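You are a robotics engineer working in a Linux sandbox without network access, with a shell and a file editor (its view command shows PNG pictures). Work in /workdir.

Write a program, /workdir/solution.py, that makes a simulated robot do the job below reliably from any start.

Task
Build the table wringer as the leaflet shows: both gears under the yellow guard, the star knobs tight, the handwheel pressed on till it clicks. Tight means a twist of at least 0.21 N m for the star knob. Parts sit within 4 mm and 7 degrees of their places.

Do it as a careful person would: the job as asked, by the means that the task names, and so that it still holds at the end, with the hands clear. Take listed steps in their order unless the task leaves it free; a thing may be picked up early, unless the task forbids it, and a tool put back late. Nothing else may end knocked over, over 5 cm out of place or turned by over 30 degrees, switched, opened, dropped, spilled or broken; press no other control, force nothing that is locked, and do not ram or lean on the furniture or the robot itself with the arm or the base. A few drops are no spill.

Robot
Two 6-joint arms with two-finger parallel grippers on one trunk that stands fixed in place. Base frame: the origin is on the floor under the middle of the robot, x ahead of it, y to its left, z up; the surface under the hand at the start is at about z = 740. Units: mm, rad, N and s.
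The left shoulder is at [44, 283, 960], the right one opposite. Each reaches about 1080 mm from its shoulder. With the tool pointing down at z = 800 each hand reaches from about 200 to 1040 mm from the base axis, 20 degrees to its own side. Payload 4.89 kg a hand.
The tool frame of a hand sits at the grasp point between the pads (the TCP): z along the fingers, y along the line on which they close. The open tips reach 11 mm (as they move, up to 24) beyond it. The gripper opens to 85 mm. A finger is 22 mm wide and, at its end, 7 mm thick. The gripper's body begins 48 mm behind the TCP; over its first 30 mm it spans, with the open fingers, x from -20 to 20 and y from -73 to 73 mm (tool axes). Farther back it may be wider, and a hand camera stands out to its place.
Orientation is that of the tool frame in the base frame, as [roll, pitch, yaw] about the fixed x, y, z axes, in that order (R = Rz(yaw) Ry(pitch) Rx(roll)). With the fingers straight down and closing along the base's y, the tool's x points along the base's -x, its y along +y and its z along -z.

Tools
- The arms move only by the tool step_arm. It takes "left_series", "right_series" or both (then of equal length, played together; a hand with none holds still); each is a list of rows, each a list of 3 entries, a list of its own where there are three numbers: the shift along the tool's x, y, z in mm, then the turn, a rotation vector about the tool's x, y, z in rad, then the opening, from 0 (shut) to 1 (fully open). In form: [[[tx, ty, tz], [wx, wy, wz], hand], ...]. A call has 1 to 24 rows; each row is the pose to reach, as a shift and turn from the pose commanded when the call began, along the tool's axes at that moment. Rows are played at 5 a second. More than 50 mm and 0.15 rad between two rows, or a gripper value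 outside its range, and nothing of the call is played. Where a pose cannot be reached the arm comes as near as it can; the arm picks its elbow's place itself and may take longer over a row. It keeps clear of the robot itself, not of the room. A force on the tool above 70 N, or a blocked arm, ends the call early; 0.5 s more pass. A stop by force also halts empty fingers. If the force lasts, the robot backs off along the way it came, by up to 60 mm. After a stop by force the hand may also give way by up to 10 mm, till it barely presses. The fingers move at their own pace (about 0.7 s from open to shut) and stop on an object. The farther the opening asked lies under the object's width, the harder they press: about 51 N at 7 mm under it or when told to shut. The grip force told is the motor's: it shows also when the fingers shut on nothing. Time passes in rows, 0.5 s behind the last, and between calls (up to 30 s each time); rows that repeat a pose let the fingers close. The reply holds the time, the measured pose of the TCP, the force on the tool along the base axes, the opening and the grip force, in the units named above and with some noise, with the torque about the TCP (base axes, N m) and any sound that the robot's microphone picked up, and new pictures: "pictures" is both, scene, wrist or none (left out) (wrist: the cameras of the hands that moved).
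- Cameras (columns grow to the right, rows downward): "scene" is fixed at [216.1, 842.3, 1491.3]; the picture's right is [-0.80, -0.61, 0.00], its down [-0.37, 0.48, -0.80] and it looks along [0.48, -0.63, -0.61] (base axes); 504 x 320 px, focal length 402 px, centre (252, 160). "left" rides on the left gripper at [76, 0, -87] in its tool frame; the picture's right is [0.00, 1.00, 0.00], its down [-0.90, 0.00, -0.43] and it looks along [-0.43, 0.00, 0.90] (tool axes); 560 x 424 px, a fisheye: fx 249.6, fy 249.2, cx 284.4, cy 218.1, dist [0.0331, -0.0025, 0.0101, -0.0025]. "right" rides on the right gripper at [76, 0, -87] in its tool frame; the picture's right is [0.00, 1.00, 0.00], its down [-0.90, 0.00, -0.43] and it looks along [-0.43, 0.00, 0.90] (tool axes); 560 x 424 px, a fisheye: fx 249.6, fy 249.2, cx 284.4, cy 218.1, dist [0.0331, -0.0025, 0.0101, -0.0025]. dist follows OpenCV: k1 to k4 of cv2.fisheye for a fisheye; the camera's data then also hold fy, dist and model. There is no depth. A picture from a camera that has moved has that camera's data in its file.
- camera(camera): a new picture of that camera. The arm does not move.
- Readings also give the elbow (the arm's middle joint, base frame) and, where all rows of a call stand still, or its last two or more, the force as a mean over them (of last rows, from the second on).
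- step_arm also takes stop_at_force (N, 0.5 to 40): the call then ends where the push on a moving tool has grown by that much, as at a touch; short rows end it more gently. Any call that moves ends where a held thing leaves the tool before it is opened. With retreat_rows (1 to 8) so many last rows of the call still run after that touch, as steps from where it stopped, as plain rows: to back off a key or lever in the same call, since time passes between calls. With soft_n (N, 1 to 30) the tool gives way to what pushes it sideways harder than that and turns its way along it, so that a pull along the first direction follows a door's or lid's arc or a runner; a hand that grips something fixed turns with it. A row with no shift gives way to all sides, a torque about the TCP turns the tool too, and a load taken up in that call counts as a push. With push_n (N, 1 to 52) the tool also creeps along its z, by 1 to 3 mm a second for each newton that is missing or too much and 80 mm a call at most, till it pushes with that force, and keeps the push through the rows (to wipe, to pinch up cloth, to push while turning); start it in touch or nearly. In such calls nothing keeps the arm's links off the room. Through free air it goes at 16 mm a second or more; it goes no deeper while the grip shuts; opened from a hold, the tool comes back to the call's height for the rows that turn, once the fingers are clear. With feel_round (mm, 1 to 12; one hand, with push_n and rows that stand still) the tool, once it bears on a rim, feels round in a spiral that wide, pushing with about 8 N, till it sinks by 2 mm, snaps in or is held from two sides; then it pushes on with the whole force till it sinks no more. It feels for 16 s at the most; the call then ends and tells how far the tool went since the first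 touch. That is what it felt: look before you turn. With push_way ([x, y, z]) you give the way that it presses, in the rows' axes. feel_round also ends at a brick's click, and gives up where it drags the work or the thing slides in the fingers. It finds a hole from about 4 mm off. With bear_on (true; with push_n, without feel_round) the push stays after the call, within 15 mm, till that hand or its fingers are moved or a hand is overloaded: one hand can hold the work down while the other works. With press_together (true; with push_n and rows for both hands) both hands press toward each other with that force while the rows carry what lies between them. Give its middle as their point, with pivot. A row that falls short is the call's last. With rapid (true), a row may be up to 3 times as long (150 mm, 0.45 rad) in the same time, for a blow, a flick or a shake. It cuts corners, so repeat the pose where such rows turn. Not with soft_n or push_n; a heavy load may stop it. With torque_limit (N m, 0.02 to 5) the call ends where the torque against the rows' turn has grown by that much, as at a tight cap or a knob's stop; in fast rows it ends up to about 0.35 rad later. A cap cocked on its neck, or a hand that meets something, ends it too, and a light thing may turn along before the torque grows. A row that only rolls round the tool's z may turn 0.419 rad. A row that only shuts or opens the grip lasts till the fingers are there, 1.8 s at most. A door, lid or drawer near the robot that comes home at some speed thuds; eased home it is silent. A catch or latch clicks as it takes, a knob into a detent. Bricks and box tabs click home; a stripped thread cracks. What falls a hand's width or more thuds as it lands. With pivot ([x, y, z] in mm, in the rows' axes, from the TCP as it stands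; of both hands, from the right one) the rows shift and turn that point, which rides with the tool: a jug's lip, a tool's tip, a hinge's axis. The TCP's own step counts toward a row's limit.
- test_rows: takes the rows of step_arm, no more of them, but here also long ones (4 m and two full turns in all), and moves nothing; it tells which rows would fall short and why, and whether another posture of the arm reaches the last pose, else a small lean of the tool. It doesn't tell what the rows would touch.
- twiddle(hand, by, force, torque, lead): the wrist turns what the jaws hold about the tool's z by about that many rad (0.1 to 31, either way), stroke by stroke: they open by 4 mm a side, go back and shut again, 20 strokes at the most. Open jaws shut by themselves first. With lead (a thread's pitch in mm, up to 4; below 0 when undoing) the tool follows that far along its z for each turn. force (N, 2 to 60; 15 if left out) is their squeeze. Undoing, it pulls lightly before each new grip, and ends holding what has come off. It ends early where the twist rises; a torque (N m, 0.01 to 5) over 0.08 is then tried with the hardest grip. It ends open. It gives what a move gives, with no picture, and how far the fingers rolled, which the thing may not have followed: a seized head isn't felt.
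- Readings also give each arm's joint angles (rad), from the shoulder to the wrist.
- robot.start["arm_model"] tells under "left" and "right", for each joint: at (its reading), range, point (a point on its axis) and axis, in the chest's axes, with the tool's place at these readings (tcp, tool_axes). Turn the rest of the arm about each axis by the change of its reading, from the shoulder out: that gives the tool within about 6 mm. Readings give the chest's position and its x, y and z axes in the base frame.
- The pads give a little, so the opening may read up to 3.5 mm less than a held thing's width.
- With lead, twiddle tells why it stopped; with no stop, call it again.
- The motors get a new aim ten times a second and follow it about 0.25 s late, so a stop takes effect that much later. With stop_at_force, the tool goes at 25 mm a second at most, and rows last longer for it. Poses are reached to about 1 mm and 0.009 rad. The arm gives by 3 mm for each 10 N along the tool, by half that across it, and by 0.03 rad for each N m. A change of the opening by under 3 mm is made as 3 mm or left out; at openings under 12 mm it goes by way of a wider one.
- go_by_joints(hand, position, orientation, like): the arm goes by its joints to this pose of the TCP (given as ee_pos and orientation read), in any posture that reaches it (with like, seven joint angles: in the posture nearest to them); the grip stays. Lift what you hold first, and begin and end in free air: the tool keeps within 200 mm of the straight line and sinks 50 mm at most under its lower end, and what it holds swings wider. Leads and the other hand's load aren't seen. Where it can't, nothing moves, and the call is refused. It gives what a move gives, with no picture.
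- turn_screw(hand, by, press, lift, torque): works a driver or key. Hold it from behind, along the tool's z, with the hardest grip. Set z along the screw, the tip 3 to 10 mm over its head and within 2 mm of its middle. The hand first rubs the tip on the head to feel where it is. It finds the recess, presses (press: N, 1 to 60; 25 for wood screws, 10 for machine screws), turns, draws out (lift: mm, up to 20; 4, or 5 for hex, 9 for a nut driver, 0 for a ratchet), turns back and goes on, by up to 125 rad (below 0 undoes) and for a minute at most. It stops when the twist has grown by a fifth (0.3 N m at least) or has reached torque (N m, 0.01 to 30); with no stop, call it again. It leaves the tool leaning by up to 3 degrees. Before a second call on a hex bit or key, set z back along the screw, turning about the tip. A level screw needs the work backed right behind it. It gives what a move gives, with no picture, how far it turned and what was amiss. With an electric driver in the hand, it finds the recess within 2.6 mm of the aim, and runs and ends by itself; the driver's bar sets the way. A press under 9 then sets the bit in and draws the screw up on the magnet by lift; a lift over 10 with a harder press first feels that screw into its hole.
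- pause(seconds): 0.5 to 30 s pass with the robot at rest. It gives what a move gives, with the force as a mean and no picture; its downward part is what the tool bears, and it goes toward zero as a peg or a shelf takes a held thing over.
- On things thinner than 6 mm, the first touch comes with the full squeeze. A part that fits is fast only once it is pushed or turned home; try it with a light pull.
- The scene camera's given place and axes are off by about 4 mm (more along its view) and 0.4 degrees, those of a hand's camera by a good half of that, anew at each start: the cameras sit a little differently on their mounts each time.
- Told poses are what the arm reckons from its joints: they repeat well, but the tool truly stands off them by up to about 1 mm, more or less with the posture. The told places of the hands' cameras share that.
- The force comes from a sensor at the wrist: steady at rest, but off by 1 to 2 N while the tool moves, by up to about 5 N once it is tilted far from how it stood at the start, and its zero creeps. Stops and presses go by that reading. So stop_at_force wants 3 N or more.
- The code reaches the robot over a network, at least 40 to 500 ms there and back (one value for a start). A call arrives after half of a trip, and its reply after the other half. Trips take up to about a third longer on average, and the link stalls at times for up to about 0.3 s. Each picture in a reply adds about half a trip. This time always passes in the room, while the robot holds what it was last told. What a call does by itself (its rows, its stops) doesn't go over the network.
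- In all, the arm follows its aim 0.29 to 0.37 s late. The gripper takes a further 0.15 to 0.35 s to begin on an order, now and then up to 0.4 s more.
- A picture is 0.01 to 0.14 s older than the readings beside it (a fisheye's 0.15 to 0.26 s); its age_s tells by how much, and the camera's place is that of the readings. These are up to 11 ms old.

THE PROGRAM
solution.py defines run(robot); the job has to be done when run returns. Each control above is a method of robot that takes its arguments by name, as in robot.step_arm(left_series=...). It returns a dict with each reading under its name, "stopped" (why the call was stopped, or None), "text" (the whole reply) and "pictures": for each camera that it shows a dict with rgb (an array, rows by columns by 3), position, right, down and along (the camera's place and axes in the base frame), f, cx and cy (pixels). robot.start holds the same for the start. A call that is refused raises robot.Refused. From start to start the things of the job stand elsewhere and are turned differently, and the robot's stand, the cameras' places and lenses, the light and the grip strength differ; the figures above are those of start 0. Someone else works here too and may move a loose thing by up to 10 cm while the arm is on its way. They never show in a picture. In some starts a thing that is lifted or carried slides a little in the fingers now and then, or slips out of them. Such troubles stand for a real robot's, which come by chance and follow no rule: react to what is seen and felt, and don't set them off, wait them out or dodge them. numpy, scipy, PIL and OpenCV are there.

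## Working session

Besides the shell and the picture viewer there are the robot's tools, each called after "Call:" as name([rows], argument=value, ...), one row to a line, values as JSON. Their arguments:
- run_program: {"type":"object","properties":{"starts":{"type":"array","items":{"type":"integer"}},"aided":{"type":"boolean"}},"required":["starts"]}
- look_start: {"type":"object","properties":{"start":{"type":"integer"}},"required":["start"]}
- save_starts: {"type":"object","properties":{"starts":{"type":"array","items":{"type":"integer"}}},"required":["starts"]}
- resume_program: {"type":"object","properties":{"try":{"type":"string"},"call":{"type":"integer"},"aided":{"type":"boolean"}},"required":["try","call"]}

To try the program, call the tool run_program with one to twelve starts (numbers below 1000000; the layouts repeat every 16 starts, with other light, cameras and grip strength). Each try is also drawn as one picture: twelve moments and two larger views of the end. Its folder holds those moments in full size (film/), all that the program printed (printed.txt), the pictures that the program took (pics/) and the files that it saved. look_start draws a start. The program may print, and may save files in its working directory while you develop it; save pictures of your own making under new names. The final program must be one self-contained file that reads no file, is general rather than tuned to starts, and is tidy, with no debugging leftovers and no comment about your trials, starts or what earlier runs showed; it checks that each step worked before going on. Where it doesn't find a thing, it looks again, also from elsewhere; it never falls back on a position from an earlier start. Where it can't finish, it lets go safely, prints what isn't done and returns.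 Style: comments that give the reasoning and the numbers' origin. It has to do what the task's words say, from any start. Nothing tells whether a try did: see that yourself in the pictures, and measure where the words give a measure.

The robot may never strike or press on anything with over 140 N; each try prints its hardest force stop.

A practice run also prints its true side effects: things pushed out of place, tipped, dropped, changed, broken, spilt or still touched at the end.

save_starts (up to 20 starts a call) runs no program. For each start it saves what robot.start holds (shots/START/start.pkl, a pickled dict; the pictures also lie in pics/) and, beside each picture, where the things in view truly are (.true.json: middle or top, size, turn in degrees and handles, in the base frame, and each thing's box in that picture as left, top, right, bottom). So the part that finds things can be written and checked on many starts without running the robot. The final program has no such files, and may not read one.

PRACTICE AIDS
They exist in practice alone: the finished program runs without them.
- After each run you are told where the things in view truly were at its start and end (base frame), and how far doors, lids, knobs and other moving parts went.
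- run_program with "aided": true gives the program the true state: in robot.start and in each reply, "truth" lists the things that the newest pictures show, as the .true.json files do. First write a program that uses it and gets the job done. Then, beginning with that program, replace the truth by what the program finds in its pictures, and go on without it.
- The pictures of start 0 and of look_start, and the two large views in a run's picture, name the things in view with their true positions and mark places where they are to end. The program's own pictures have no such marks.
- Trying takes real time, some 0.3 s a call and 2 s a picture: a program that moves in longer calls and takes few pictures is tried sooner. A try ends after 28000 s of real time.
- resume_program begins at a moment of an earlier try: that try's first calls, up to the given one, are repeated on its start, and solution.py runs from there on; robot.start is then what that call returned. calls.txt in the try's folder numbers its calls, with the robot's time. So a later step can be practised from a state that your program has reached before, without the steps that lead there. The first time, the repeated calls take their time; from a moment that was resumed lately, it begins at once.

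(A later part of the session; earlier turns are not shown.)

```bash
cd /workdir/dev; cat src/10_base.py src/20_shapes.py
```

```text
"""Builds the table wringer in the order of its leaflet.

Every part has a small solid model.  The hand cameras find a part by its colour
and then fit the model's edges to the picture; the same models keep the arms
clear of things when grips and paths are chosen.  Lengths are mm, angles rad,
poses 4 x 4 matrices in the base frame.
"""
import collections
import functools
import itertools

import cv2
import numpy as np
from scipy import ndimage
from scipy.spatial.transform import Rotation

TABLE = 740.0  # height of the table top, from the robot's description
X, Y, Z = np.eye(3)
DEG = np.pi / 180


class Trouble(Exception):
    """A step did not work; it may be tried again."""


# ---------------------------------------------------------------- poses

def shift(*way):
    """A pure shift, given as one vector or as three numbers."""
    pose = np.eye(4)
    pose[:3, 3] = np.ravel(way)
    return pose


def turn(vector):
    """A pure turn, given as a rotation vector."""
    pose = np.eye(4)
    pose[:3, :3] = cv2.Rodrigues(np.array(vector, float))[0]
    return pose


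def inv(pose):
    return np.linalg.inv(pose)


def carry(pose, points):
    """Points given in the frame of a pose, in the frame round it."""
    return points @ pose[:3, :3].T + pose[:3, 3]


def carry_balls(poses, balls):
    """Balls (x, y, z, radius) that ride with a pose, or with each of several."""
    middles = balls[:, :3] @ np.swapaxes(poses[..., :3, :3], -1, -2) + poses[..., None, :3, 3]
    return np.concatenate([middles, np.broadcast_to(balls[:, 3:], (*middles.shape[:-1], 1))], -1)


def twist(pose):
    """A pose as six numbers: its shift and its rotation vector."""
    return np.r_[pose[:3, 3], Rotation.from_matrix(pose[:3, :3]).as_rotvec()]


def untwist(six):
    return shift(six[:3]) @ turn(six[3:])


def about(point, pose):
    """The motion `pose`, with its turn taken about a point."""
    return shift(point) @ pose @ shift(-np.asarray(point))


def on_table(x, y, yaw, height=0.0):
    return shift(x, y, TABLE + height) @ turn(yaw * Z)


def yaw_of(pose):
    return np.arctan2(pose[1, 0], pose[0, 0])


def norm(vectors):
    return np.linalg.norm(vectors, axis=-1)


def unit(vector):
    return np.asarray(vector) / norm(vector)


def tilt(start, end):
    """The least turn that takes one direction into another."""
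    axis = np.cross(start, end)
    return turn(np.arctan2(norm(axis), np.dot(start, end)) * (unit(axis) if norm(axis) > 1e-9 else X))


def between(start, end, step=20.0, angle=0.1, count=None):
    """Poses along the straight way from one pose to another, the first left out."""
    way = twist(inv(start) @ end)
    count = count or int(max(1, np.ceil(norm(way[:3]) / step), np.ceil(norm(way[3:]) / angle)))
    return np.array([start @ untwist(way * (i + 1) / count) for i in range(count)])


DOWN = turn(np.pi * Y)  # the tool pointing down, its camera toward the robot


# ---------------------------------------------------------------- solid models

class Prism:
    """An outline drawn out along an axis.

    A solid one must be convex; it hides what lies behind it and is an obstacle.
    The others only add lines to look for: all edges ("lines") or those of one
    end ("low", "high"), as for the mouth of a hole.
    """

    def __init__(self, outline, low, high, axis="z", role="solid"):
        outline = np.array(outline, float)
        after = np.roll(outline, -1, 0)
        if np.sum(outline[:, 0] * after[:, 1] - outline[:, 1] * after[:, 0]) < 0:
            outline = outline[::-1]
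        n = len(outline)
        corners = np.vstack([np.c_[outline, np.full(n, end)] for end in (low, high)])
        sides = np.roll(outline, -1, 0) - outline
        normals = np.c_[sides[:, 1], -sides[:, 0], np.zeros(n)] / norm(sides)[:, None]
        self.offsets = np.r_[np.sum(normals * corners[:n], 1), -low, high]
        order = [0, 1, 2] if axis == "z" else [2, 0, 1]
        self.corners = corners[:, order]
        self.normals = np.vstack([normals, -Z, Z])[:, order]
        self.role = role
        self.edges = []  # two corners and the two faces that meet there
        for i in range(n):
            j = (i + 1) % n
            if role == "low":
                self.edges.append((i, j, n, n))
            elif role == "high":
                self.edges.append((n + i, n + j, n + 1, n + 1))
            else:
                self.edges += [(i, j, i, n), (n + i, n + j, i, n + 1), (j, n + j, i, j)]


def box(xs, ys, zs):
    return Prism([(xs[0], ys[0]), (xs[1], ys[0]), (xs[1], ys[1]), (xs[0], ys[1])], *zs)


def span(half, middle=0.0):
    return middle - half, middle + half


def rod(radius, ends, at=(0, 0), axis="z", role="solid"):
    n = 16 if radius < 7 else 32
    angles = np.arange(n) * 2 * np.pi / n
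    return Prism(np.c_[np.cos(angles), np.sin(angles)] * radius + at, *ends, axis, role)


class Shape:
    """A set of prisms, with points along the edges that a camera can see."""

    def __init__(self, prisms, step=2.0):
        self.solids = [p for p in prisms if p.role == "solid"]
        self.corners = np.vstack([p.corners for p in prisms])
        self.boxes = np.array([(p.corners.min(0), p.corners.max(0)) for p in self.solids])
        self.low, self.high = self.boxes[:, 0].min(0), self.boxes[:, 1].max(0)
        self.middle, self.size = (self.low + self.high) / 2, self.high - self.low
        rows = []
        for prism in prisms:
            for i, j, a, b in prism.edges:
                way = prism.corners[j] - prism.corners[i]
                count = max(1, round(norm(way) / step))
                rows += [(prism.corners[i] + way * (k + 0.5) / count, way / norm(way),
                          prism.normals[a], prism.normals[b],
                          [prism.role != "solid"] * 3) for k in range(count)]
        points, along, first, second, drawn = np.array(rows, float).transpose(1, 0, 2)
        crease = (np.sum(first * second, 1) < 0.85) | np.all(first == second, 1)
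        # Where prisms join, an edge lies buried (solid all round it) or in a flat face (half).
        across = np.cross(along, first)
        solid = sum(self.holds(points + 0.3 * (np.cos(a) * first + np.sin(a) * across)).astype(int)
                    for a in (np.arange(8) + 0.5) * np.pi / 4)
        real = (drawn[:, 0] > 0) | ((solid < 8) & ~(crease & (solid == 4)))
        self.points, self.along, self.first, self.second, self.crease = (
            a[real] for a in (points, along, first, second, crease))

    def underside(self, pose):
        """The height of its lowest point."""
        return carry(pose, self.corners)[:, 2].min()

    def holds(self, points):
        return np.any([np.all(points @ p.normals.T < p.offsets, 1) for p in self.solids], 0)

    def hides(self, points, eye):
        """Which of the sight lines from the eye to the points pass through a solid."""
        hidden = np.zeros(len(points), bool)
        for prism in self.solids:
            inner = prism.offsets - 0.15  # so that a solid does not hide its own surface
            a, b = points @ prism.normals.T - inner, prism.normals @ eye - inner
            cut = a / np.where(a == b, 1e-9, a - b)
            enters = np.where((a > 0) & (b <= 0), cut, 0).max(1)
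            leaves = np.where((a <= 0) & (b > 0), cut, 1).min(1)
            hidden |= ~np.any((a > 0) & (b > 0), 1) & (enters < leaves)
        return hidden

    def outline(self, eye):
        """Indices of the edge points seen from the eye: creases and the rims of round faces."""
        sight = eye - self.points
        a, b = np.sum(sight * self.first, 1) > 0, np.sum(sight * self.second, 1) > 0
        seen = np.flatnonzero(np.where(self.crease, a | b, a != b))
        return seen[~self.hides(self.points[seen], eye)]

    def balls(self):
        """Balls (x, y, z, radius) that together cover the shape's bounding box."""
        counts = np.ceil(self.size / 20).astype(int)
        cell = self.size / counts
        middles = self.low + (np.array(list(np.ndindex(*counts))) + 0.5) * cell
        return np.c_[middles, np.full(len(middles), norm(cell) / 2)]


# The sizes below were measured on the parts by fitting such models to close pictures.
# The frame's origin is on the table midway between the posts; +x is the handwheel's end.
BOTH = (-1, 1)
POST_X, POST_WIDTH, POST_TOP = 115.0, 13.6, 150.0
STUD_Y, STUD_TOP = 21.4, 175.0
LEG_X, LEG_Y, LEG_TOP = 80.0, 63.0, 74.0
BASE_TOP, SILL = 14.0, 36.0


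def frame_shape():
    prisms = [box((-164.5, 134.5), span(79.3), (0, BASE_TOP)),
              box((-157.5, -154.1), span(31.3), (BASE_TOP, 45.4))]  # the pocket's end wall
    for s in BOTH:
        x = s * POST_X
        prisms += [box(span(POST_WIDTH / 2, x), span(13.2), (BASE_TOP, SILL)),
                   box((-154.1, -122.3), span(1.7, s * 29.6), (BASE_TOP, 45.4))]
        for t in BOTH:
            threaded = s != t
            prisms += [box(span(POST_WIDTH / 2, x), span(7.8, t * 21), (BASE_TOP, POST_TOP - 0.5)),
                       rod(3, (POST_TOP - 0.5, STUD_TOP if threaded else 165.5), (x, t * STUD_Y)),
                       Prism([(t * 28.8, BASE_TOP), (t * 54.7, BASE_TOP), (t * 28.8, 59)],
                             *span(3.9, x), "x"),  # gusset
                       rod(6.4, (BASE_TOP, LEG_TOP), (s * LEG_X, t * LEG_Y)),
                       rod(2.45, (LEG_TOP, 85), (s * LEG_X, t * LEG_Y))]
    return Shape(prisms)


def bronze_shape():
    prisms = [box(span(8), span(12.3), (0, 12)), box(span(7), span(12.3), (12, 16))]
    for s in BOTH:
        prisms += [box(span(2, s * 10), span(17.7), (0, 12)),
                   Prism([(s * 12.3, 16), (s * 6, 16), (s * 12.3, 20)], *span(7), "x")]
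    return Shape(prisms, 1.0)


def black_shape():
    prisms = [box(span(8), span(12.4), (6, 19)), rod(3.9, (19, 28.5))]
    for s in BOTH:
        prisms += [box(span(2, s * 10), span(17.7), (8, 19)),
                   Prism([(s * 12.4, 6), (s * 6, 6), (s * 12.4, 0)], *span(7), "x")]
    return Shape(prisms, 1.0)


def spring_shape():
    return Shape([rod(8.5, (0, 19.5)), rod(4.5, (0, 19.5), role="high")], 1.0)


def knob_shape():
    """Six lobes over a boss."""
    angles = np.arange(48) * np.pi / 24
    radii = 15.3 + 1.6 * np.cos(6 * angles)
    core = rod(13.5, (6.5, 18.6))
    core.edges = []
    return Shape([Prism(np.c_[np.cos(angles), np.sin(angles)] * radii[:, None], 6.5, 18.7, role="lines"),
                  core, rod(7.5, (0, 6.5)), rod(3.2, (0, 18.7), role="high")], 1.0)


def roller_shape(shaft):
    """Along x, about its axis: body, collars, journals, neck, gear, and the wheel's shaft."""
    steps = [(18, span(100)), (14.3, span(107.3)), (12.4, span(122)), (4.5, (-133.5, -122)),
             (17.4, (-145, -133.5))] + [(7.5, (122, 133)), (4.3, (133, 150))] * shaft
    return Shape([rod(radius, ends, axis="x") for radius, ends in steps])


def guard_shape():
    """Open below and toward +x."""
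    return Shape([box((-12, -10), span(26), (0, 87)), box(span(12), span(26), (87, 89))]
                 + [box((-10, 12), span(1, s * 25), (0, 87)) for s in BOTH])


def pan_shape():
    return Shape([box(span(95), span(28), (0, 1.5))]
                 + [box(span(95), span(0.75, s * 27.25), (1.5, 16)) for s in BOTH]
                 + [box(span(0.75, s * 94.25), span(26.5), (1.5, 16)) for s in BOTH])


def plate_shape(length, width, height, holes):
    return Shape([box(span(length / 2), span(width / 2), (0, height))]
                 + [rod(3.5, (0, height), at, role=end) for at in holes for end in ("low", "high")])


def wheel_shape():
    """About its axis x; the hub stands out toward -x, the handle toward +x."""
    disc = rod(44, span(6.6), axis="x")
    disc.edges = []
    return Shape([rod(44.4, span(6.7), axis="x", role="lines"), disc,
                  rod(35, span(6.7), axis="x", role="low"),
                  rod(35, span(6.7), axis="x", role="high"),
                  rod(12.5, (-14.9, 6.4), axis="x"),
                  rod(5.8, (-14.9, 6.4), axis="x", role="low"),
                  rod(6.5, (6.6, 41), (36, -2), axis="x")])


# The stands: two ribbed rails under the rollers, two battens under the boards, a grooved block.
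ROLLER_REST = Shape([box(span(9.5, s * 69), span(55.7), (0, 13.5)) for s in BOTH]
                    + [box(span(59.5), span(11.5), (0, 4))])
BOARD_REST = Shape([box(span(7, s * 62), span(80), (0, 12)) for s in BOTH]
                   + [box(span(55), span(6), (0, 8))])
WHEEL_REST = Shape([box(span(28), span(50), (0, 24))])
```

```bash
cd /workdir/dev; cat src/30_hand.py src/40_view.py
```

```text
# ---------------------------------------------------------------- the hand's own shape

FULL_OPENING = 85.0
CAMERA_AT = np.array([76.0, 0.0, -87.0])  # in the tool frame, from the robot's description


def tip_reach(opening):
    """How far the tips stand beyond the TCP: the pads swing on 57 mm links (11 to 24 mm)."""
    return np.sqrt(57.15 ** 2 - (opening / 2 - 5.1) ** 2) - 32.4


def finger_links(opening):
    """The links of the +y finger: both ends (y, z), half thickness and half width along x.

    Measured in pictures that one hand took of the other.
    """
    y, z = opening / 2, tip_reach(opening)
    openings = [0, 24, 60, 85]
    outer = (np.interp(opening, openings, [55, 60, 63, 65]),
             np.interp(opening, openings, [-63, -71, -80, -87]))
    return [((y + 6.3, z - 6.3), (y + 6.3, z - 38), 6.3, 11),
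            ((y + 7.5, z - 45), (13, -78), 7, 19.5),
            ((y + 7.5, z - 45), (y + 25, z - 50), 7, 14),
            ((y + 25, z - 50), outer, 7.5, 14),
            (outer, (33, -85), 8, 8)]


@functools.lru_cache(None)
def hand_balls(opening):
    """Balls (x, y, z, radius) in the tool frame that cover fingers, body and camera."""
    balls = []
    for a, b, radius, width in finger_links(opening):
        count = int(norm(np.subtract(a, b)) / 13) + 2
        for (y, z), s, t in itertools.product(np.linspace(a, b, count), BOTH, BOTH):
            balls.append((s * (width - radius), t * y, z, radius))
    for s, t in itertools.product(BOTH, BOTH):
        balls += [(s * 9, t * 11, -59, 11), (s * 7, t * 28, -84, 14),  # palm
                  (s * 16, t * 16, -116, 17), (-45, s * 6, -101 + t * 9, 13)]  # body, clamp
    balls += [(80, s * 6, -101, 20) for s in BOTH] + [(52, 0, -118, 13)]  # camera on its arm
    balls += [(0, 0, z, 41) for z in range(-140, -280, -27)]
    return np.unique(np.array(balls, float), axis=0)


# ---------------------------------------------------------------- pictures

# Ranges of hue (degrees), saturation and brightness, as the parts look beside the grey table.
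COLOURS = {"green": ((95, 180), (0.15, 1), (0, 1.3)),
           "blue": ((195, 230), (0.4, 1), (0.2, 3)),
           "red": ((-20, 18), (0.4, 1), (0.15, 3)),
           "bronze": ((20, 55), (0.45, 1), (0.2, 3)),
           "yellow": ((39, 60), (0.55, 1), (0.45, 3)),
           "wood": ((20, 45), (0.33, 0.72), (0.55, 3)),
           "cream": ((20, 100), (0.045, 0.25), (0.95, 3)),
           "black": ((-60, 300), (0, 1), (0, 0.65))}


class View:
    """One picture of a hand's fisheye camera, with what is needed to measure in it."""

    def __init__(self, picture, arm):
        self.arm, self.rgb = arm, np.asarray(picture["rgb"])
        self.told = np.eye(4)
        u, _, v = np.linalg.svd(np.array([picture[k] for k in ("right", "down", "along")]).T)
        self.told[:3, :3], self.told[:3, 3] = u @ v, picture["position"]
        self.tool, self.opening = arm.pose, arm.opening
        self.focal = np.array([picture["f"], picture["fy"]])
        self.centre = np.array([picture["cx"], picture["cy"]])
        self.bend = np.r_[np.array(picture["dist"])[::-1], 1]
        self.smooth = cv2.GaussianBlur(self.rgb.astype(np.float32), (0, 0), 0.7)

    @property
    def pose(self):
        return self.told @ self.arm.mount

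    @property
    def eye(self):
        return self.pose[:3, 3]

    def pixels(self, points):
        seen = carry(inv(self.pose), points)
        off = norm(seen[..., :2]) + 1e-9
        angle = np.minimum(np.arctan2(off, seen[..., 2]), 1.5)  # the lens ends well before
        bent = angle * np.polyval(self.bend, angle ** 2)
        return self.centre + self.focal * seen[..., :2] * (bent / off)[..., None]

    def clear(self):
        """Mask of the pixels that show the room: inside the lens circle and off the fingers."""
        mask = np.zeros(self.rgb.shape[:2], np.uint8)
        cv2.circle(mask, tuple(self.centre.astype(int).tolist()), int(self.focal[0] * 1.1), 1, -1)
        mask[:4] = mask[-4:] = mask[:, :4] = mask[:, -4:] = 0
        palm = ((0, -60), (0, -90), 14, 20)
        for (a, b, radius, width), s in itertools.product(
                finger_links(self.opening) + [palm, ((15, -62), (30, -90), 13, 20)], BOTH):
            ends = np.linspace(a, b, 4)
            for pair in zip(ends, ends[1:]):
                corners = np.array([(i * width, s * (y + j * radius), z + k * radius)
                                    for y, z in pair for i in BOTH for j in BOTH for k in BOTH])
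                hull = cv2.convexHull(self.pixels(carry(self.tool, corners)).astype(np.int32))
                cv2.fillConvexPoly(mask, hull, 0)
        return cv2.erode(mask, np.ones((5, 5), np.uint8)).astype(np.float32)

    def shows(self, points):
        return sample(self.clear, self.pixels(points)) > 0.99

    def tones(self):
        """Hue, saturation and brightness of each pixel, taking the table round it as white."""
        def terms(pixels):  # lamps and lens shade the table smoothly
            u, v = np.moveaxis((pixels - self.centre) / self.focal, -1, 0)
            return np.stack([np.ones_like(u), u, v, u * u, u * v, v * v], -1)
        ground = ground_grid(TABLE, 15.0)[7:-7, 12:-12].reshape(-1, 3)
        pixels = self.pixels(ground[self.shows(ground)])
        logs = np.log(sample(self.smooth, pixels) + 1)
        white = np.median(logs, 0)
        for share in (60, 70, 70):  # most of what lies there is bare table
            miss = norm(logs - white)
            bare = miss <= np.percentile(miss, share)
            factors = np.linalg.lstsq(terms(pixels[bare]), logs[bare], rcond=None)[0]
            white = terms(pixels) @ factors
        everywhere = np.indices(self.rgb.shape[1::-1]).T
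        white = np.exp(np.clip(terms(everywhere) @ factors, white.min(0), white.max(0)))
        tones = cv2.cvtColor((self.smooth / white).astype(np.float32), cv2.COLOR_RGB2HSV)
        tones[..., 0] = (tones[..., 0] + 60) % 360 - 60  # so that red is one range
        return tones

    def coloured(self, colour):
        """Mask of the pixels of a colour.  Steel mirrors the table; its rims show as thin lines."""
        if colour == "steel":
            bright, patch = np.log(self.tones[..., 2] + 0.05), np.ones((5, 5), np.uint8)
            lines = (cv2.morphologyEx(bright, cv2.MORPH_CLOSE, patch)
                     - cv2.morphologyEx(bright, cv2.MORPH_OPEN, patch))
            return (cv2.blur(lines, (3, 3)) > 0.07) & (self.tones[..., 1] < 0.25)
        low, high = np.array(COLOURS[colour]).T
        return np.all((self.tones >= low) & (self.tones <= high), 2)

    def covered(self, things):
        """Mask of the pixels that known things take up."""
        mask = np.zeros(self.rgb.shape[:2], np.uint8)
        for thing in things:
            for prism in thing.shape.solids:
                corners = carry(thing.pose, prism.corners)
                # The lens bends long edges, so points along them go into the hull too.
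                points = [np.linspace(corners, np.roll(corners, k, 0), 5) for k in (1, len(corners) // 2)]
                hull = cv2.convexHull(self.pixels(np.reshape(points, (-1, 3))).round().astype(np.int32))
                cv2.fillConvexPoly(mask, hull, 1)
        return cv2.dilate(mask, np.ones((5, 5), np.uint8)) > 0

    def edges_near(self, pixels, normals, reach):
        """Offset along each normal of the likeliest edge within reach, and its contrast."""
        steps = np.arange(-reach - 1, reach + 1.01, 0.5)
        lines = pixels[:, None] + steps[None, :, None] * normals[:, None]
        aside = (normals[:, ::-1] * [1, -1])[:, None]
        colours = sum(sample(self.smooth, lines + k * aside, cv2.INTER_CUBIC) for k in (-1, 0, 1))
        change = (colours[:, 2:] - colours[:, :-2]) / 3
        grey = change.mean(2, keepdims=True)
        # A change of hue counts more than one of brightness, which shadows make too.
        contrast = np.sqrt(grey[..., 0] ** 2 + 3 * np.sum((change - grey) ** 2, 2))
        before, at, after = contrast[:, :-2], contrast[:, 1:-1], contrast[:, 2:]
        steps = steps[2:-2]
        merit = (np.sqrt(np.minimum(at, 40)) * np.exp(-0.85 * (steps / reach) ** 2)
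                 * ((at >= after) & (at > before)))
        best = np.arange(len(pixels)), merit.argmax(1)
        before, at, after = before[best], at[best], after[best]
        fine = np.clip((before - after) / np.minimum(before - 2 * at + after, -1e-6), -1, 1)
        return steps[best[1]] + fine / 4, at * (merit[best] > 0)


def ground_grid(height, step):
    """Points on a level plane over the part of the table that the arms can reach."""
    x, y = np.meshgrid(np.arange(540, 1160, step), np.arange(-780, 780, step), indexing="ij")
    return np.dstack([x, y, np.full(x.shape, height)])


def sample(image, pixels, how=cv2.INTER_LINEAR):
    """The image's values at an array of pixel places; zero outside it."""
    if not pixels.size:
        return np.zeros(pixels.shape[:-1] + image.shape[2:], np.float32)
    places = pixels.reshape(len(pixels), -1, 2).astype(np.float32)
    return cv2.remap(image, places, None, how).reshape(pixels.shape[:-1] + image.shape[2:])


def visible_edges(shape, pose, view, screens):
    """Indices of a shape's edge points that a view shows; screens are things that may hide them."""
    seen = shape.outline(carry(inv(pose), view.eye))
    points = carry(pose, shape.points[seen])
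    keep = view.shows(points) & (points[:, 2] > TABLE + 0.5)  # shadows blur a foot's edge
    for thing in screens:
        back = inv(thing.pose)
        keep[keep] = ~thing.shape.hides(carry(back, points[keep]), carry(back, view.eye))
    return seen[keep]


def edge_offsets(shape, pose, view, seen, reach):
    """For edge points: place, pixels to the picture's edge, weight, and pixels per mm of shift."""
    points = carry(pose, shape.points[seen])
    pixels = view.pixels(points)
    slopes = (view.pixels(points[:, None] + 0.1 * np.eye(3)) - pixels[:, None]) / 0.1
    along = np.einsum("ni,nij->nj", shape.along[seen] @ pose[:3, :3].T, slopes)
    length = norm(along) + 1e-9
    normals = along[:, ::-1] * [1, -1] / length[:, None]
    offsets, contrast = view.edges_near(pixels, normals, reach)
    # Faint edges count less, and so do points that crowd into the same pixel.
    share = np.minimum(1, length)
    return (points, offsets, share, np.clip((contrast - 2) / 15, 0, 1),
            np.einsum("nij,nj->ni", slopes, normals))


def fit(shape, pose, views, doubt, reaches=(6, 4, 2.5, 1.5), screens=(), axes=None, mount=False):
    """Moves a shape till its edges lie on those of the pictures.

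    `doubt` is how far off the pose may be: three shifts and three turns, along and about
    `axes` (else the base's axes through the shape).  With `mount`, the place of the
    camera on the hand is fitted too.  Gives the pose and the share of edges found.
    """
    if axes is None:
        axes = shift(carry(pose, shape.middle))
    mount_doubt = [2.5] * 3 + [0.005] * 3  # from the robot's description
    scale = np.r_[doubt, mount_doubt] if mount else np.array(doubt, float)
    moved, found = np.zeros(len(scale)), 0.0
    if mount:
        moved[6:] = twist(views[0].arm.mount) / scale[6:]
    start = inv(axes) @ pose
    for number, reach in enumerate(reaches):
        if number % 2 == 0:
            seen = [visible_edges(shape, pose, view, screens) for view in views]
        rows = []
        for view, indices in zip(views, seen):
            if len(indices) < 5:
                continue
            points, offsets, share, weight, pull = edge_offsets(shape, pose, view, indices, reach)
            columns = []
            for frame, sign in [(axes, 1), (view.pose, -1)][:1 + mount]:
                local = sign * pull @ frame[:3, :3]
                columns += [local, np.cross(carry(inv(frame), points), local)]
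            rows.append(np.column_stack([offsets, share, weight] + columns))
        if not rows:
            return pose, 0.0
        rows = np.vstack(rows)
        offsets, share, weight, slopes = rows[:, 0], rows[:, 1], rows[:, 2], rows[:, 3:] * scale
        step = np.zeros(len(scale))
        for _ in range(8):  # least squares, with less and less say for edges that do not fit
            miss = offsets - slopes @ step
            weighted = slopes.T * (0.5 * share * weight / (1 + (4 * miss / reach) ** 2))
            step = np.linalg.solve(weighted @ slopes + np.eye(len(scale)),
                                   weighted @ offsets - moved)
        moved += step
        pose = axes @ untwist(moved[:6] * scale[:6]) @ start
        if mount:
            views[0].arm.mount = untwist(moved[6:] * scale[6:])
        found = np.average(np.sqrt(weight) * (np.abs(miss) < 1), weights=share + 1e-9)
    return pose, found
```

```bash
cd /workdir/dev; cat src/50_arm.py src/60_parts.py
```

```text
# ---------------------------------------------------------------- one arm

class Arm:
    """Readings, kinematics and plain moves of one arm."""

    def __init__(self, robot, side):
        self.robot, self.side = robot, side
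        self.mount = np.eye(4)  # correction to the camera's told place
        self.load, self.in_hand = None, None  # the part held, and its pose in the tool frame
        self.asked = FULL_OPENING  # the opening that goes with every row
        self.clicks = 0  # how many were heard during this arm's moves
        self.read(robot.start)
        model = robot.start["arm_model"][side]
        points, axes = np.array(model["point"]), np.array(model["axis"])
        self.ranges = np.delete(model["range"], 2, 0)  # the third joint is a fixed one
        self.foot = robot.start["chest position"] + points[0] @ robot.start["chest axes"]
        self.sense = np.sign(axes[0, 2])  # the two arms mirror each other
        flat = points - np.outer(points @ axes[1], axes[1])
        self.upper, self.fore = norm(flat[3] - flat[1]), norm(flat[4] - flat[3])
        self.wrist = (points[6] - points[5]) @ axes[5] * -self.sense
        self.hand = (model["tcp"] - points[5]) @ np.array(model["tool_axes"][2])
        self.aside = (points[6] - points[0]) @ axes[1]

    def read(self, reply):
        self.stopped = reply.get("stopped")
        self.clicks += any(sound in str(reply.get("heard")) for sound in ("snap", "click"))
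        self.pose = shift(reply[self.side + "_ee_pos"])
        self.pose[:3, :3] = Rotation.from_euler("xyz", reply[self.side + "_orientation"]).as_matrix()
        self.force = np.array(reply[self.side + "_contact_force"])
        self.moment = np.array(reply[self.side + "_moment"])
        self.opening = float(np.clip(reply[self.side + "_opening"], 0, FULL_OPENING))
        self.squeeze = reply[self.side + "_gripper_force"]
        if self.load:
            self.load.pose = self.pose @ self.in_hand

    # The shoulder turns an upright plane in which upper arm, forearm and the first wrist
    # link move; the hand stands off that plane by `aside`.  So the joints have a closed form.

    def joints(self, poses):
        """Joint angles for tool poses, elbow up; NaN where the arm cannot take a pose."""
        across, along = poses[..., :3, 0], poses[..., :3, 2]
        centre = poses[..., :3, 3] - self.hand * along - self.foot
        with np.errstate(invalid="ignore"):
            heading = (np.arctan2(centre[..., 1], centre[..., 0])
                       - np.arcsin(self.aside / norm(centre[..., :2])))
            ahead, left = plane_axes(heading)
            pitch = np.arctan2(-np.sum(along * ahead, -1), -along[..., 2])
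            link = ahead * np.cos(pitch)[..., None] - Z * np.sin(pitch)[..., None]
            end = centre - self.wrist * link
            out, up = np.sum(end * ahead, -1), end[..., 2]
            elbow = np.arccos((out ** 2 + up ** 2 - self.upper ** 2 - self.fore ** 2)
                              / (2 * self.upper * self.fore))
            lift = np.arctan2(out, up) - np.arctan2(self.fore * np.sin(elbow),
                                                    self.upper + self.fore * np.cos(elbow))
            lean = np.arcsin(np.sum(along * left, -1))
            roll = np.arctan2(np.sum(across * np.cross(link, along), -1), -np.sum(across * link, -1))
            joints = np.stack([self.sense * heading, lift, elbow, lift + elbow - pitch,
                               np.pi / 2 - self.sense * lean, self.sense * roll], -1)
            # A lean of 90 degrees lines up two wrist joints, where the arm cannot steer.
            good = (np.all((joints > self.ranges[:, 0] + 0.05) & (joints < self.ranges[:, 1] - 0.05), -1)
                    & (np.abs(lean) < 76 * DEG))
        return np.where(good[..., None], joints, np.nan)

    def skeleton(self, joints):
        """Tool poses for rows of joint angles, and balls that cover the forearm and wrist."""
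        q = joints.T[..., None]
        ahead, left = plane_axes(self.sense * joints[:, 0])
        pitch, lean, roll = q[1] + q[2] - q[3], self.sense * (np.pi / 2 - q[4]), self.sense * q[5]
        elbow = self.foot + self.upper * (np.sin(q[1]) * ahead + np.cos(q[1]) * Z)
        end = elbow + self.fore * (np.sin(q[1] + q[2]) * ahead + np.cos(q[1] + q[2]) * Z)
        link = ahead * np.cos(pitch) - Z * np.sin(pitch)
        along = (-Z * np.cos(pitch) - ahead * np.sin(pitch)) * np.cos(lean) + left * np.sin(lean)
        across = -link * np.cos(roll) + np.cross(link, along) * np.sin(roll)
        corner = end + self.aside * left
        centre = corner + self.wrist * link
        poses = np.tile(np.eye(4), (len(joints), 1, 1))
        poses[:, :3] = np.stack([across, np.cross(along, across), along,
                                 centre + self.hand * along], -1)
        outward = -np.sign(self.aside) * left
        middles = np.concatenate([np.linspace(elbow, end, 10), np.linspace(end + 22 * outward, corner, 5),
                                  np.linspace(corner - 22 * link, centre, 4)]).transpose(1, 0, 2)
        return poses, np.dstack([middles, np.full(middles.shape[:2], 46.0)])  # the links' radius

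    def balls(self, joints, opening, loaded=False):
        """Balls over arm and hand, and over what it holds if `loaded`, for rows of joint angles."""
        poses, links = self.skeleton(joints)
        riders = hand_balls(round(opening))
        if loaded and self.load:
            riders = np.vstack([riders, carry_balls(self.in_hand, self.load.shape.balls)])
        return np.concatenate([carry_balls(poses, riders), links], 1)

    def strain(self, poses):
        """How awkward poses are for the arm: 0 is easy, 1 poor, infinity out of reach."""
        joints = self.joints(poses)
        elbow, lean, roll = joints[..., 2], joints[..., 4] - np.pi / 2, joints[..., 5]
        strain = (np.maximum(0, (0.7 - elbow) / 0.4) ** 2  # a straight elbow leaves no room to adjust
                  + np.maximum(0, np.abs(lean) / 0.5 - 1) ** 2 / 2 + (roll / np.pi) ** 4)
        return np.where((elbow > 0.25) & (np.abs(roll) < 2.95), strain, np.inf)

    def behind(self, tool):
        """From where the empty hand comes to a grip: 65 mm back along its fingers, if in reach."""
        for distance in (65, 50, 35):
            pose = tool @ shift(-Z * distance)
            if self.joints(pose)[2] > 0.3:
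                break
        return pose

    def rows(self, poses, origin=None):
        """Rows for step_arm.  Counting them from the measured pose makes up for the arm's sag."""
        back = inv(self.pose if origin is None else origin)
        return [[six[:3].tolist(), six[3:].tolist(), self.asked / FULL_OPENING]
                for six in (twist(back @ pose) for pose in poses)]

    def play(self, poses, **options):
        """Runs through poses, a row each; says whether the last was reached."""
        return play_together([self], [poses], **options)

    def line(self, pose, step=20.0, **options):
        return self.play(between(self.pose, pose, step), **options)

    def push(self, way, force, rows=5, **options):
        """Presses along a direction in the room, following whatever gives."""
        self.play([self.pose] * rows, push_n=force, push_way=(way @ self.pose[:3, :3]).tolist(), **options)

    def grip(self, opening):
        self.asked = float(np.clip(opening, 0, FULL_OPENING))
        self.play([self.pose])

    def holds(self):
        """Whether something keeps the fingers from the opening asked."""
        return self.opening > self.asked + 2.5 and self.squeeze > 10

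    def look(self):
        return View(self.robot.camera(camera=self.side)["pictures"][self.side], self)


def play_together(arms, ways, origin=None, **options):
    """Runs arms through equally many poses each; says whether the last was reached."""
    for first in range(0, len(ways[0]), 20):  # 20 rows stay under a half turn
        series = {arm.side + "_series": arm.rows(way[first:first + 20], origin) for arm, way in zip(arms, ways)}
        reply = arms[0].robot.step_arm(**series, **options)
        for arm in arms:
            arm.read(reply)
            if arm.load and not arm.holds():  # the grip may only have faltered
                arm.read(arm.robot.pause(seconds=1))
            if arm.load and not arm.holds():
                raise Trouble(f"the {arm.load.kind.name} slipped out of the hand")
        if reply["stopped"] or any("out of reach" in key for key in reply):
            return False
    return True


def plane_axes(heading):
    """The level directions along and to the left of a heading."""
    cos, sin, zero = np.cos(heading), np.sin(heading), np.zeros_like(heading)
    return np.stack([cos, sin, zero], -1), np.stack([-sin, cos, zero], -1)



# ---------------------------------------------------------------- the parts

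PLAY = 11.0  # by so much the fingers open beyond a part's width
ROOMY = 25.0  # gap kept on the way from place to place


class Thing:
    """Something that stands in the room."""

    colours = ("wood",)  # that of the stands

    def __init__(self, shape, pose):
        self.shape, self.pose = shape, pose

    @property
    def middle(self):
        return carry(self.pose, self.shape.middle)

    @property
    def balls(self):
        return carry_balls(self.pose, self.shape.balls)

    def widened(self, margin):
        """A box round it, with a margin."""
        return Thing(Shape([box(*zip(self.shape.low - margin, self.shape.high + margin))], 100), self.pose)

    def gaps(self, balls):
        """Distance from each ball to the boxes round this thing's solids."""
        middles, radii = carry(inv(self.pose), balls[..., :3]), balls[..., 3]
        gaps = box_distance(middles, self.shape.low, self.shape.high) - radii
        near, boxes = gaps < ROOMY, self.shape.boxes
        gaps[near] = box_distance(middles[near][:, None], boxes[:, 0], boxes[:, 1]).min(1) - radii[near]
        return gaps


class Part(Thing):
    def __init__(self, kind, pose):
        super().__init__(kind.shape, pose)
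        self.kind = kind
        self.colours = (kind.colour, *kind.mark[1:])
        self.taken_from = pose  # where it last stood by itself
        self.hints = []  # poses at which to look first, while it is not sure where it is
        self.seat = None  # its pose in the frame, once it is built in


def box_distance(points, low, high):
    return norm(np.maximum(0, np.maximum(low - points, points - high)))


class Grip:
    """A way to hold a part: the tool's pose in the part's frame, and what speaks against it."""

    def __init__(self, pose, width=0.0, cost=0.0, fits=True, skew=0.0):
        self.pose, self.width, self.cost = pose, width, cost
        self.fits = fits  # whether the part can go into the frame like this
        self.skew = skew  # the closing pads turn the part on the table by this much
        self.opening = width + PLAY + 30 * abs(np.sin(skew))

    def moved(self, motion, cost):
        return Grip(motion @ self.pose, self.width, self.cost + cost, self.fits)


def astride(closing, middle, width, lean, past):
    """The two tool poses whose pads close on two parallel faces, with the tips `past` a point.

    They lean about the line on which the pads close, which leaves these flat on the faces.
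    """
    along = carry(turn(lean * closing), -Z)
    poses = np.array([shift(middle + along * (past - tip_reach(width)))] * 2)
    poses[:, :3, :3] = [np.c_[np.cross(side * closing, along), side * closing, along] for side in BOTH]
    return poses


def grips(closing, middle, width, floor, leans=range(-60, 61, 10), cost=0.0, fits=True, skew=0.0):
    """Grips from above; a lean adds up to 170 mm of reach.

    The tips go up to 11 mm past `middle`, but no corner of theirs below `floor`.
    """
    return [Grip(pose, width, cost + (lean / (45 * DEG)) ** 2, fits, skew)
            for lean in np.array(leans) * DEG
            for pose in astride(closing, middle, width, lean,
                                min(11, (middle[2] - floor - 11 * abs(np.sin(lean))) / np.cos(lean)))]


def spare_grips(closing, middle, width, leans=range(-180, 180, 15)):
    """Grips from every side, deep and shallow, for a part that has fallen."""
    return [Grip(pose, width, 4 - past / 8, False) for lean in leans for past in (9, 4, -1)
            for pose in astride(closing, middle, width, lean * DEG, past)]


def block_grips(height, floor):
    """A block goes in held by its flanges; the other grips only fetch it from awkward places."""
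    middle, steep = (0, 0, height), [s * lean for s in BOTH for lean in (35, 42, 48, 54)]
    found = grips(X, middle, 24, floor) + grips(Y, middle, 35.4, 2.5, cost=0.5, fits=False)
    for closing, width in (X, 24), (Y, 35.4):
        found += spare_grips(closing, middle, width)
        for skew in (-25, -13, 13, 25):
            found += grips(closing, middle, width, 2.5, steep, 1 + abs(skew) / 25, False, skew * DEG)
    return found


def plank_grips(height, width, floor, places, price):
    """Across a long part; the farther from its middle, the more it hangs."""
    return ([grip for x in places for grip in grips(Y, (x, 0, height), width, floor, cost=abs(x) / price)]
            + [grip for x in (-45, 0, 45)
               for grip in spare_grips(Y, (x, 0, height), width, range(-60, 61, 20))])


def guard_grips():
    return (grips(Y, (-2, 0, 77), 52, 55) + spare_grips(Y, (0, 0, 75), 52) + spare_grips(Y, (0, 0, 14), 52)
            + [grip for y in (-17, 17) for grip in grips(X, (0, y, 75), 24, 55, cost=1, fits=False)
               + spare_grips(X, (0, y, 75), 24)])


def knob_grips():
    """The less the hand leans, the truer it feels the twist."""
    middle = (0, 0, 12.5)
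    return ([grip for lean in range(-30, 31, 10)
             for grip in grips(Y, middle, KNOB_WIDTH, 4, [lean], abs(lean) / 20)]
            + grips(Y, middle, KNOB_WIDTH, 4, fits=False) + spare_grips(Y, middle, KNOB_WIDTH))


def wheel_grips():
    """By the rim, best at the top as it is laid out; by the handle, if it has fallen flat."""
    handle = shift(28, 36, -2)
    return ([grip.moved(turn(angle * DEG * X), min(3, abs(angle) / 40)) for angle in range(-40, 221, 20)
             for grip in grips(X, (0, 0, 36), 13.4, 25, [0])]
            + [grip.moved(handle @ turn(angle * DEG * X) @ turn(np.pi / 2 * Y), 3)
               for angle in range(0, 180, 20) for grip in grips(Y, (0, 0, 0), 13, -14, (-50, -35, 35, 50))])


class Kind:
    """What all parts of one sort share.

    `stands` and `falls` name directions of the part that may point down: with the first it can be
    put on the table, best of all with the very first; with the others it may happen to land.
    """

    def __init__(self, name, shape, colour, count, holds, level, order=1, axis=Z, rest=0.0, mark=(),
                 stands=(-Z,), falls=()):
        self.name, self.shape, self.colour, self.count = name, shape, colour, count
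        self.level = level  # height over its origin of the outline that shows best from above
        self.rest = rest  # height of its origin over the table as it is laid out
        self.mark = mark  # a point and its colour, which tell one end from the other
        self.period = 2 * np.pi / (min(order, 6) if axis is Z else 1)  # of its look from above
        self.copies = np.array([turn(axis * 2 * np.pi * i / order) for i in range(order)])
        self.spins = axis * (order >= ROUND)  # the axis about which any turn is as good
        self.long = shape.size.max() > 150
        turns = [tilt(down, -Z) for down in (*stands, *falls)]
        self.lies = [shift(-shape.underside(pose) * Z) @ pose for pose in turns]
        self.stands = self.lies[:len(stands)]
        itself = Thing(shape, np.eye(4))  # a hand from any side may be stopped by the part itself
        self.holds = sorted(
            (grip for grip in holds if grip.fits
             or itself.gaps(carry_balls(grip.pose, hand_balls(round(grip.opening)))).min() > 0),
            key=lambda grip: grip.cost)


KNOB_WIDTH = 31.5  # as the fingers read it, however they meet the lobes
ROUND = 24  # a round part is tried in steps of 15 degrees
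FRAME = Kind("frame", frame_shape(), "green", 1, [], 12)
BRONZE = Kind("bronze block", bronze_shape(), "bronze", 2, block_grips(7, 2.5), 11, 2,
              stands=(-Z, X, Y, Z))
PAN = Kind("drip pan", pan_shape(), "steel", 1, plank_grips(10, 56, 3, range(-60, 61, 20), 50), 12, 2,
           falls=(Y, Z))
CREAM, BLUE = (Kind(colour + " roller", roller_shape(colour == "cream"), colour, 1,
                    [grip for x in (0, -25, 25, -45, 45)
                     for grip in grips(Y, (x, 0, 0), 36, -9, [0], abs(x) / 20)],
                    0, 2 * ROUND, X, 25.5, ((-139, 0, 0), "bronze"), stands=(), falls=(-Z,))
               for colour in ("cream", "blue"))
BLACK = Kind("black block", black_shape(), "black", 2, block_grips(14, 8.5), 15, 2, stands=(-Z, X, Y),
             falls=((9.5, 0, 8.1), (0, 9.5, 13.8), (8, 0, -5), (0, 8, -5.3), Z))  # on its pin or its legs
SPRING = Kind("spring", spring_shape(), "red", 2,
              grips(Y, (0, 0, 12), 17, 4) + spare_grips(Y, (0, 0, 11), 17), 12, ROUND, falls=(X,))
GUARD = Kind("guard", guard_shape(), "yellow", 1, guard_grips(), 88, stands=(-Z, -X, X, Y, -Y), falls=(Z,))
BAR = Kind("top bar", plate_shape(250.5, 57.5, 12, [(s * POST_X, t * STUD_Y) for s in BOTH for t in BOTH]),
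           "green", 1, plank_grips(7, 57.5, 2.5, (0, -20, 20), 25), 10, 2)
KNOB = Kind("star knob", knob_shape(), "black", 2, knob_grips(), 14, ROUND,
            stands=(-Z, X, Z), falls=((6.5, 0, -7.5),))
BOARD = Kind("feed board", plate_shape(200, 58, 8, [(s * LEG_X, 0) for s in BOTH]), "wood", 2,
             plank_grips(4, 58, -0.5, (0,), 1) + grips(Y, (0, 0, 4), 58, 1, cost=1), 7, 2, rest=12.0,
             falls=(Y,))
WHEEL = Kind("handwheel", wheel_shape(), "red", 1, wheel_grips(), 0, rest=53.0, mark=((28, 36, -2), "black"),
             stands=(-X,), falls=[(87, -34, 0)] + [carry(turn(i * 30 * DEG * X), Z) for i in range(12)])
```

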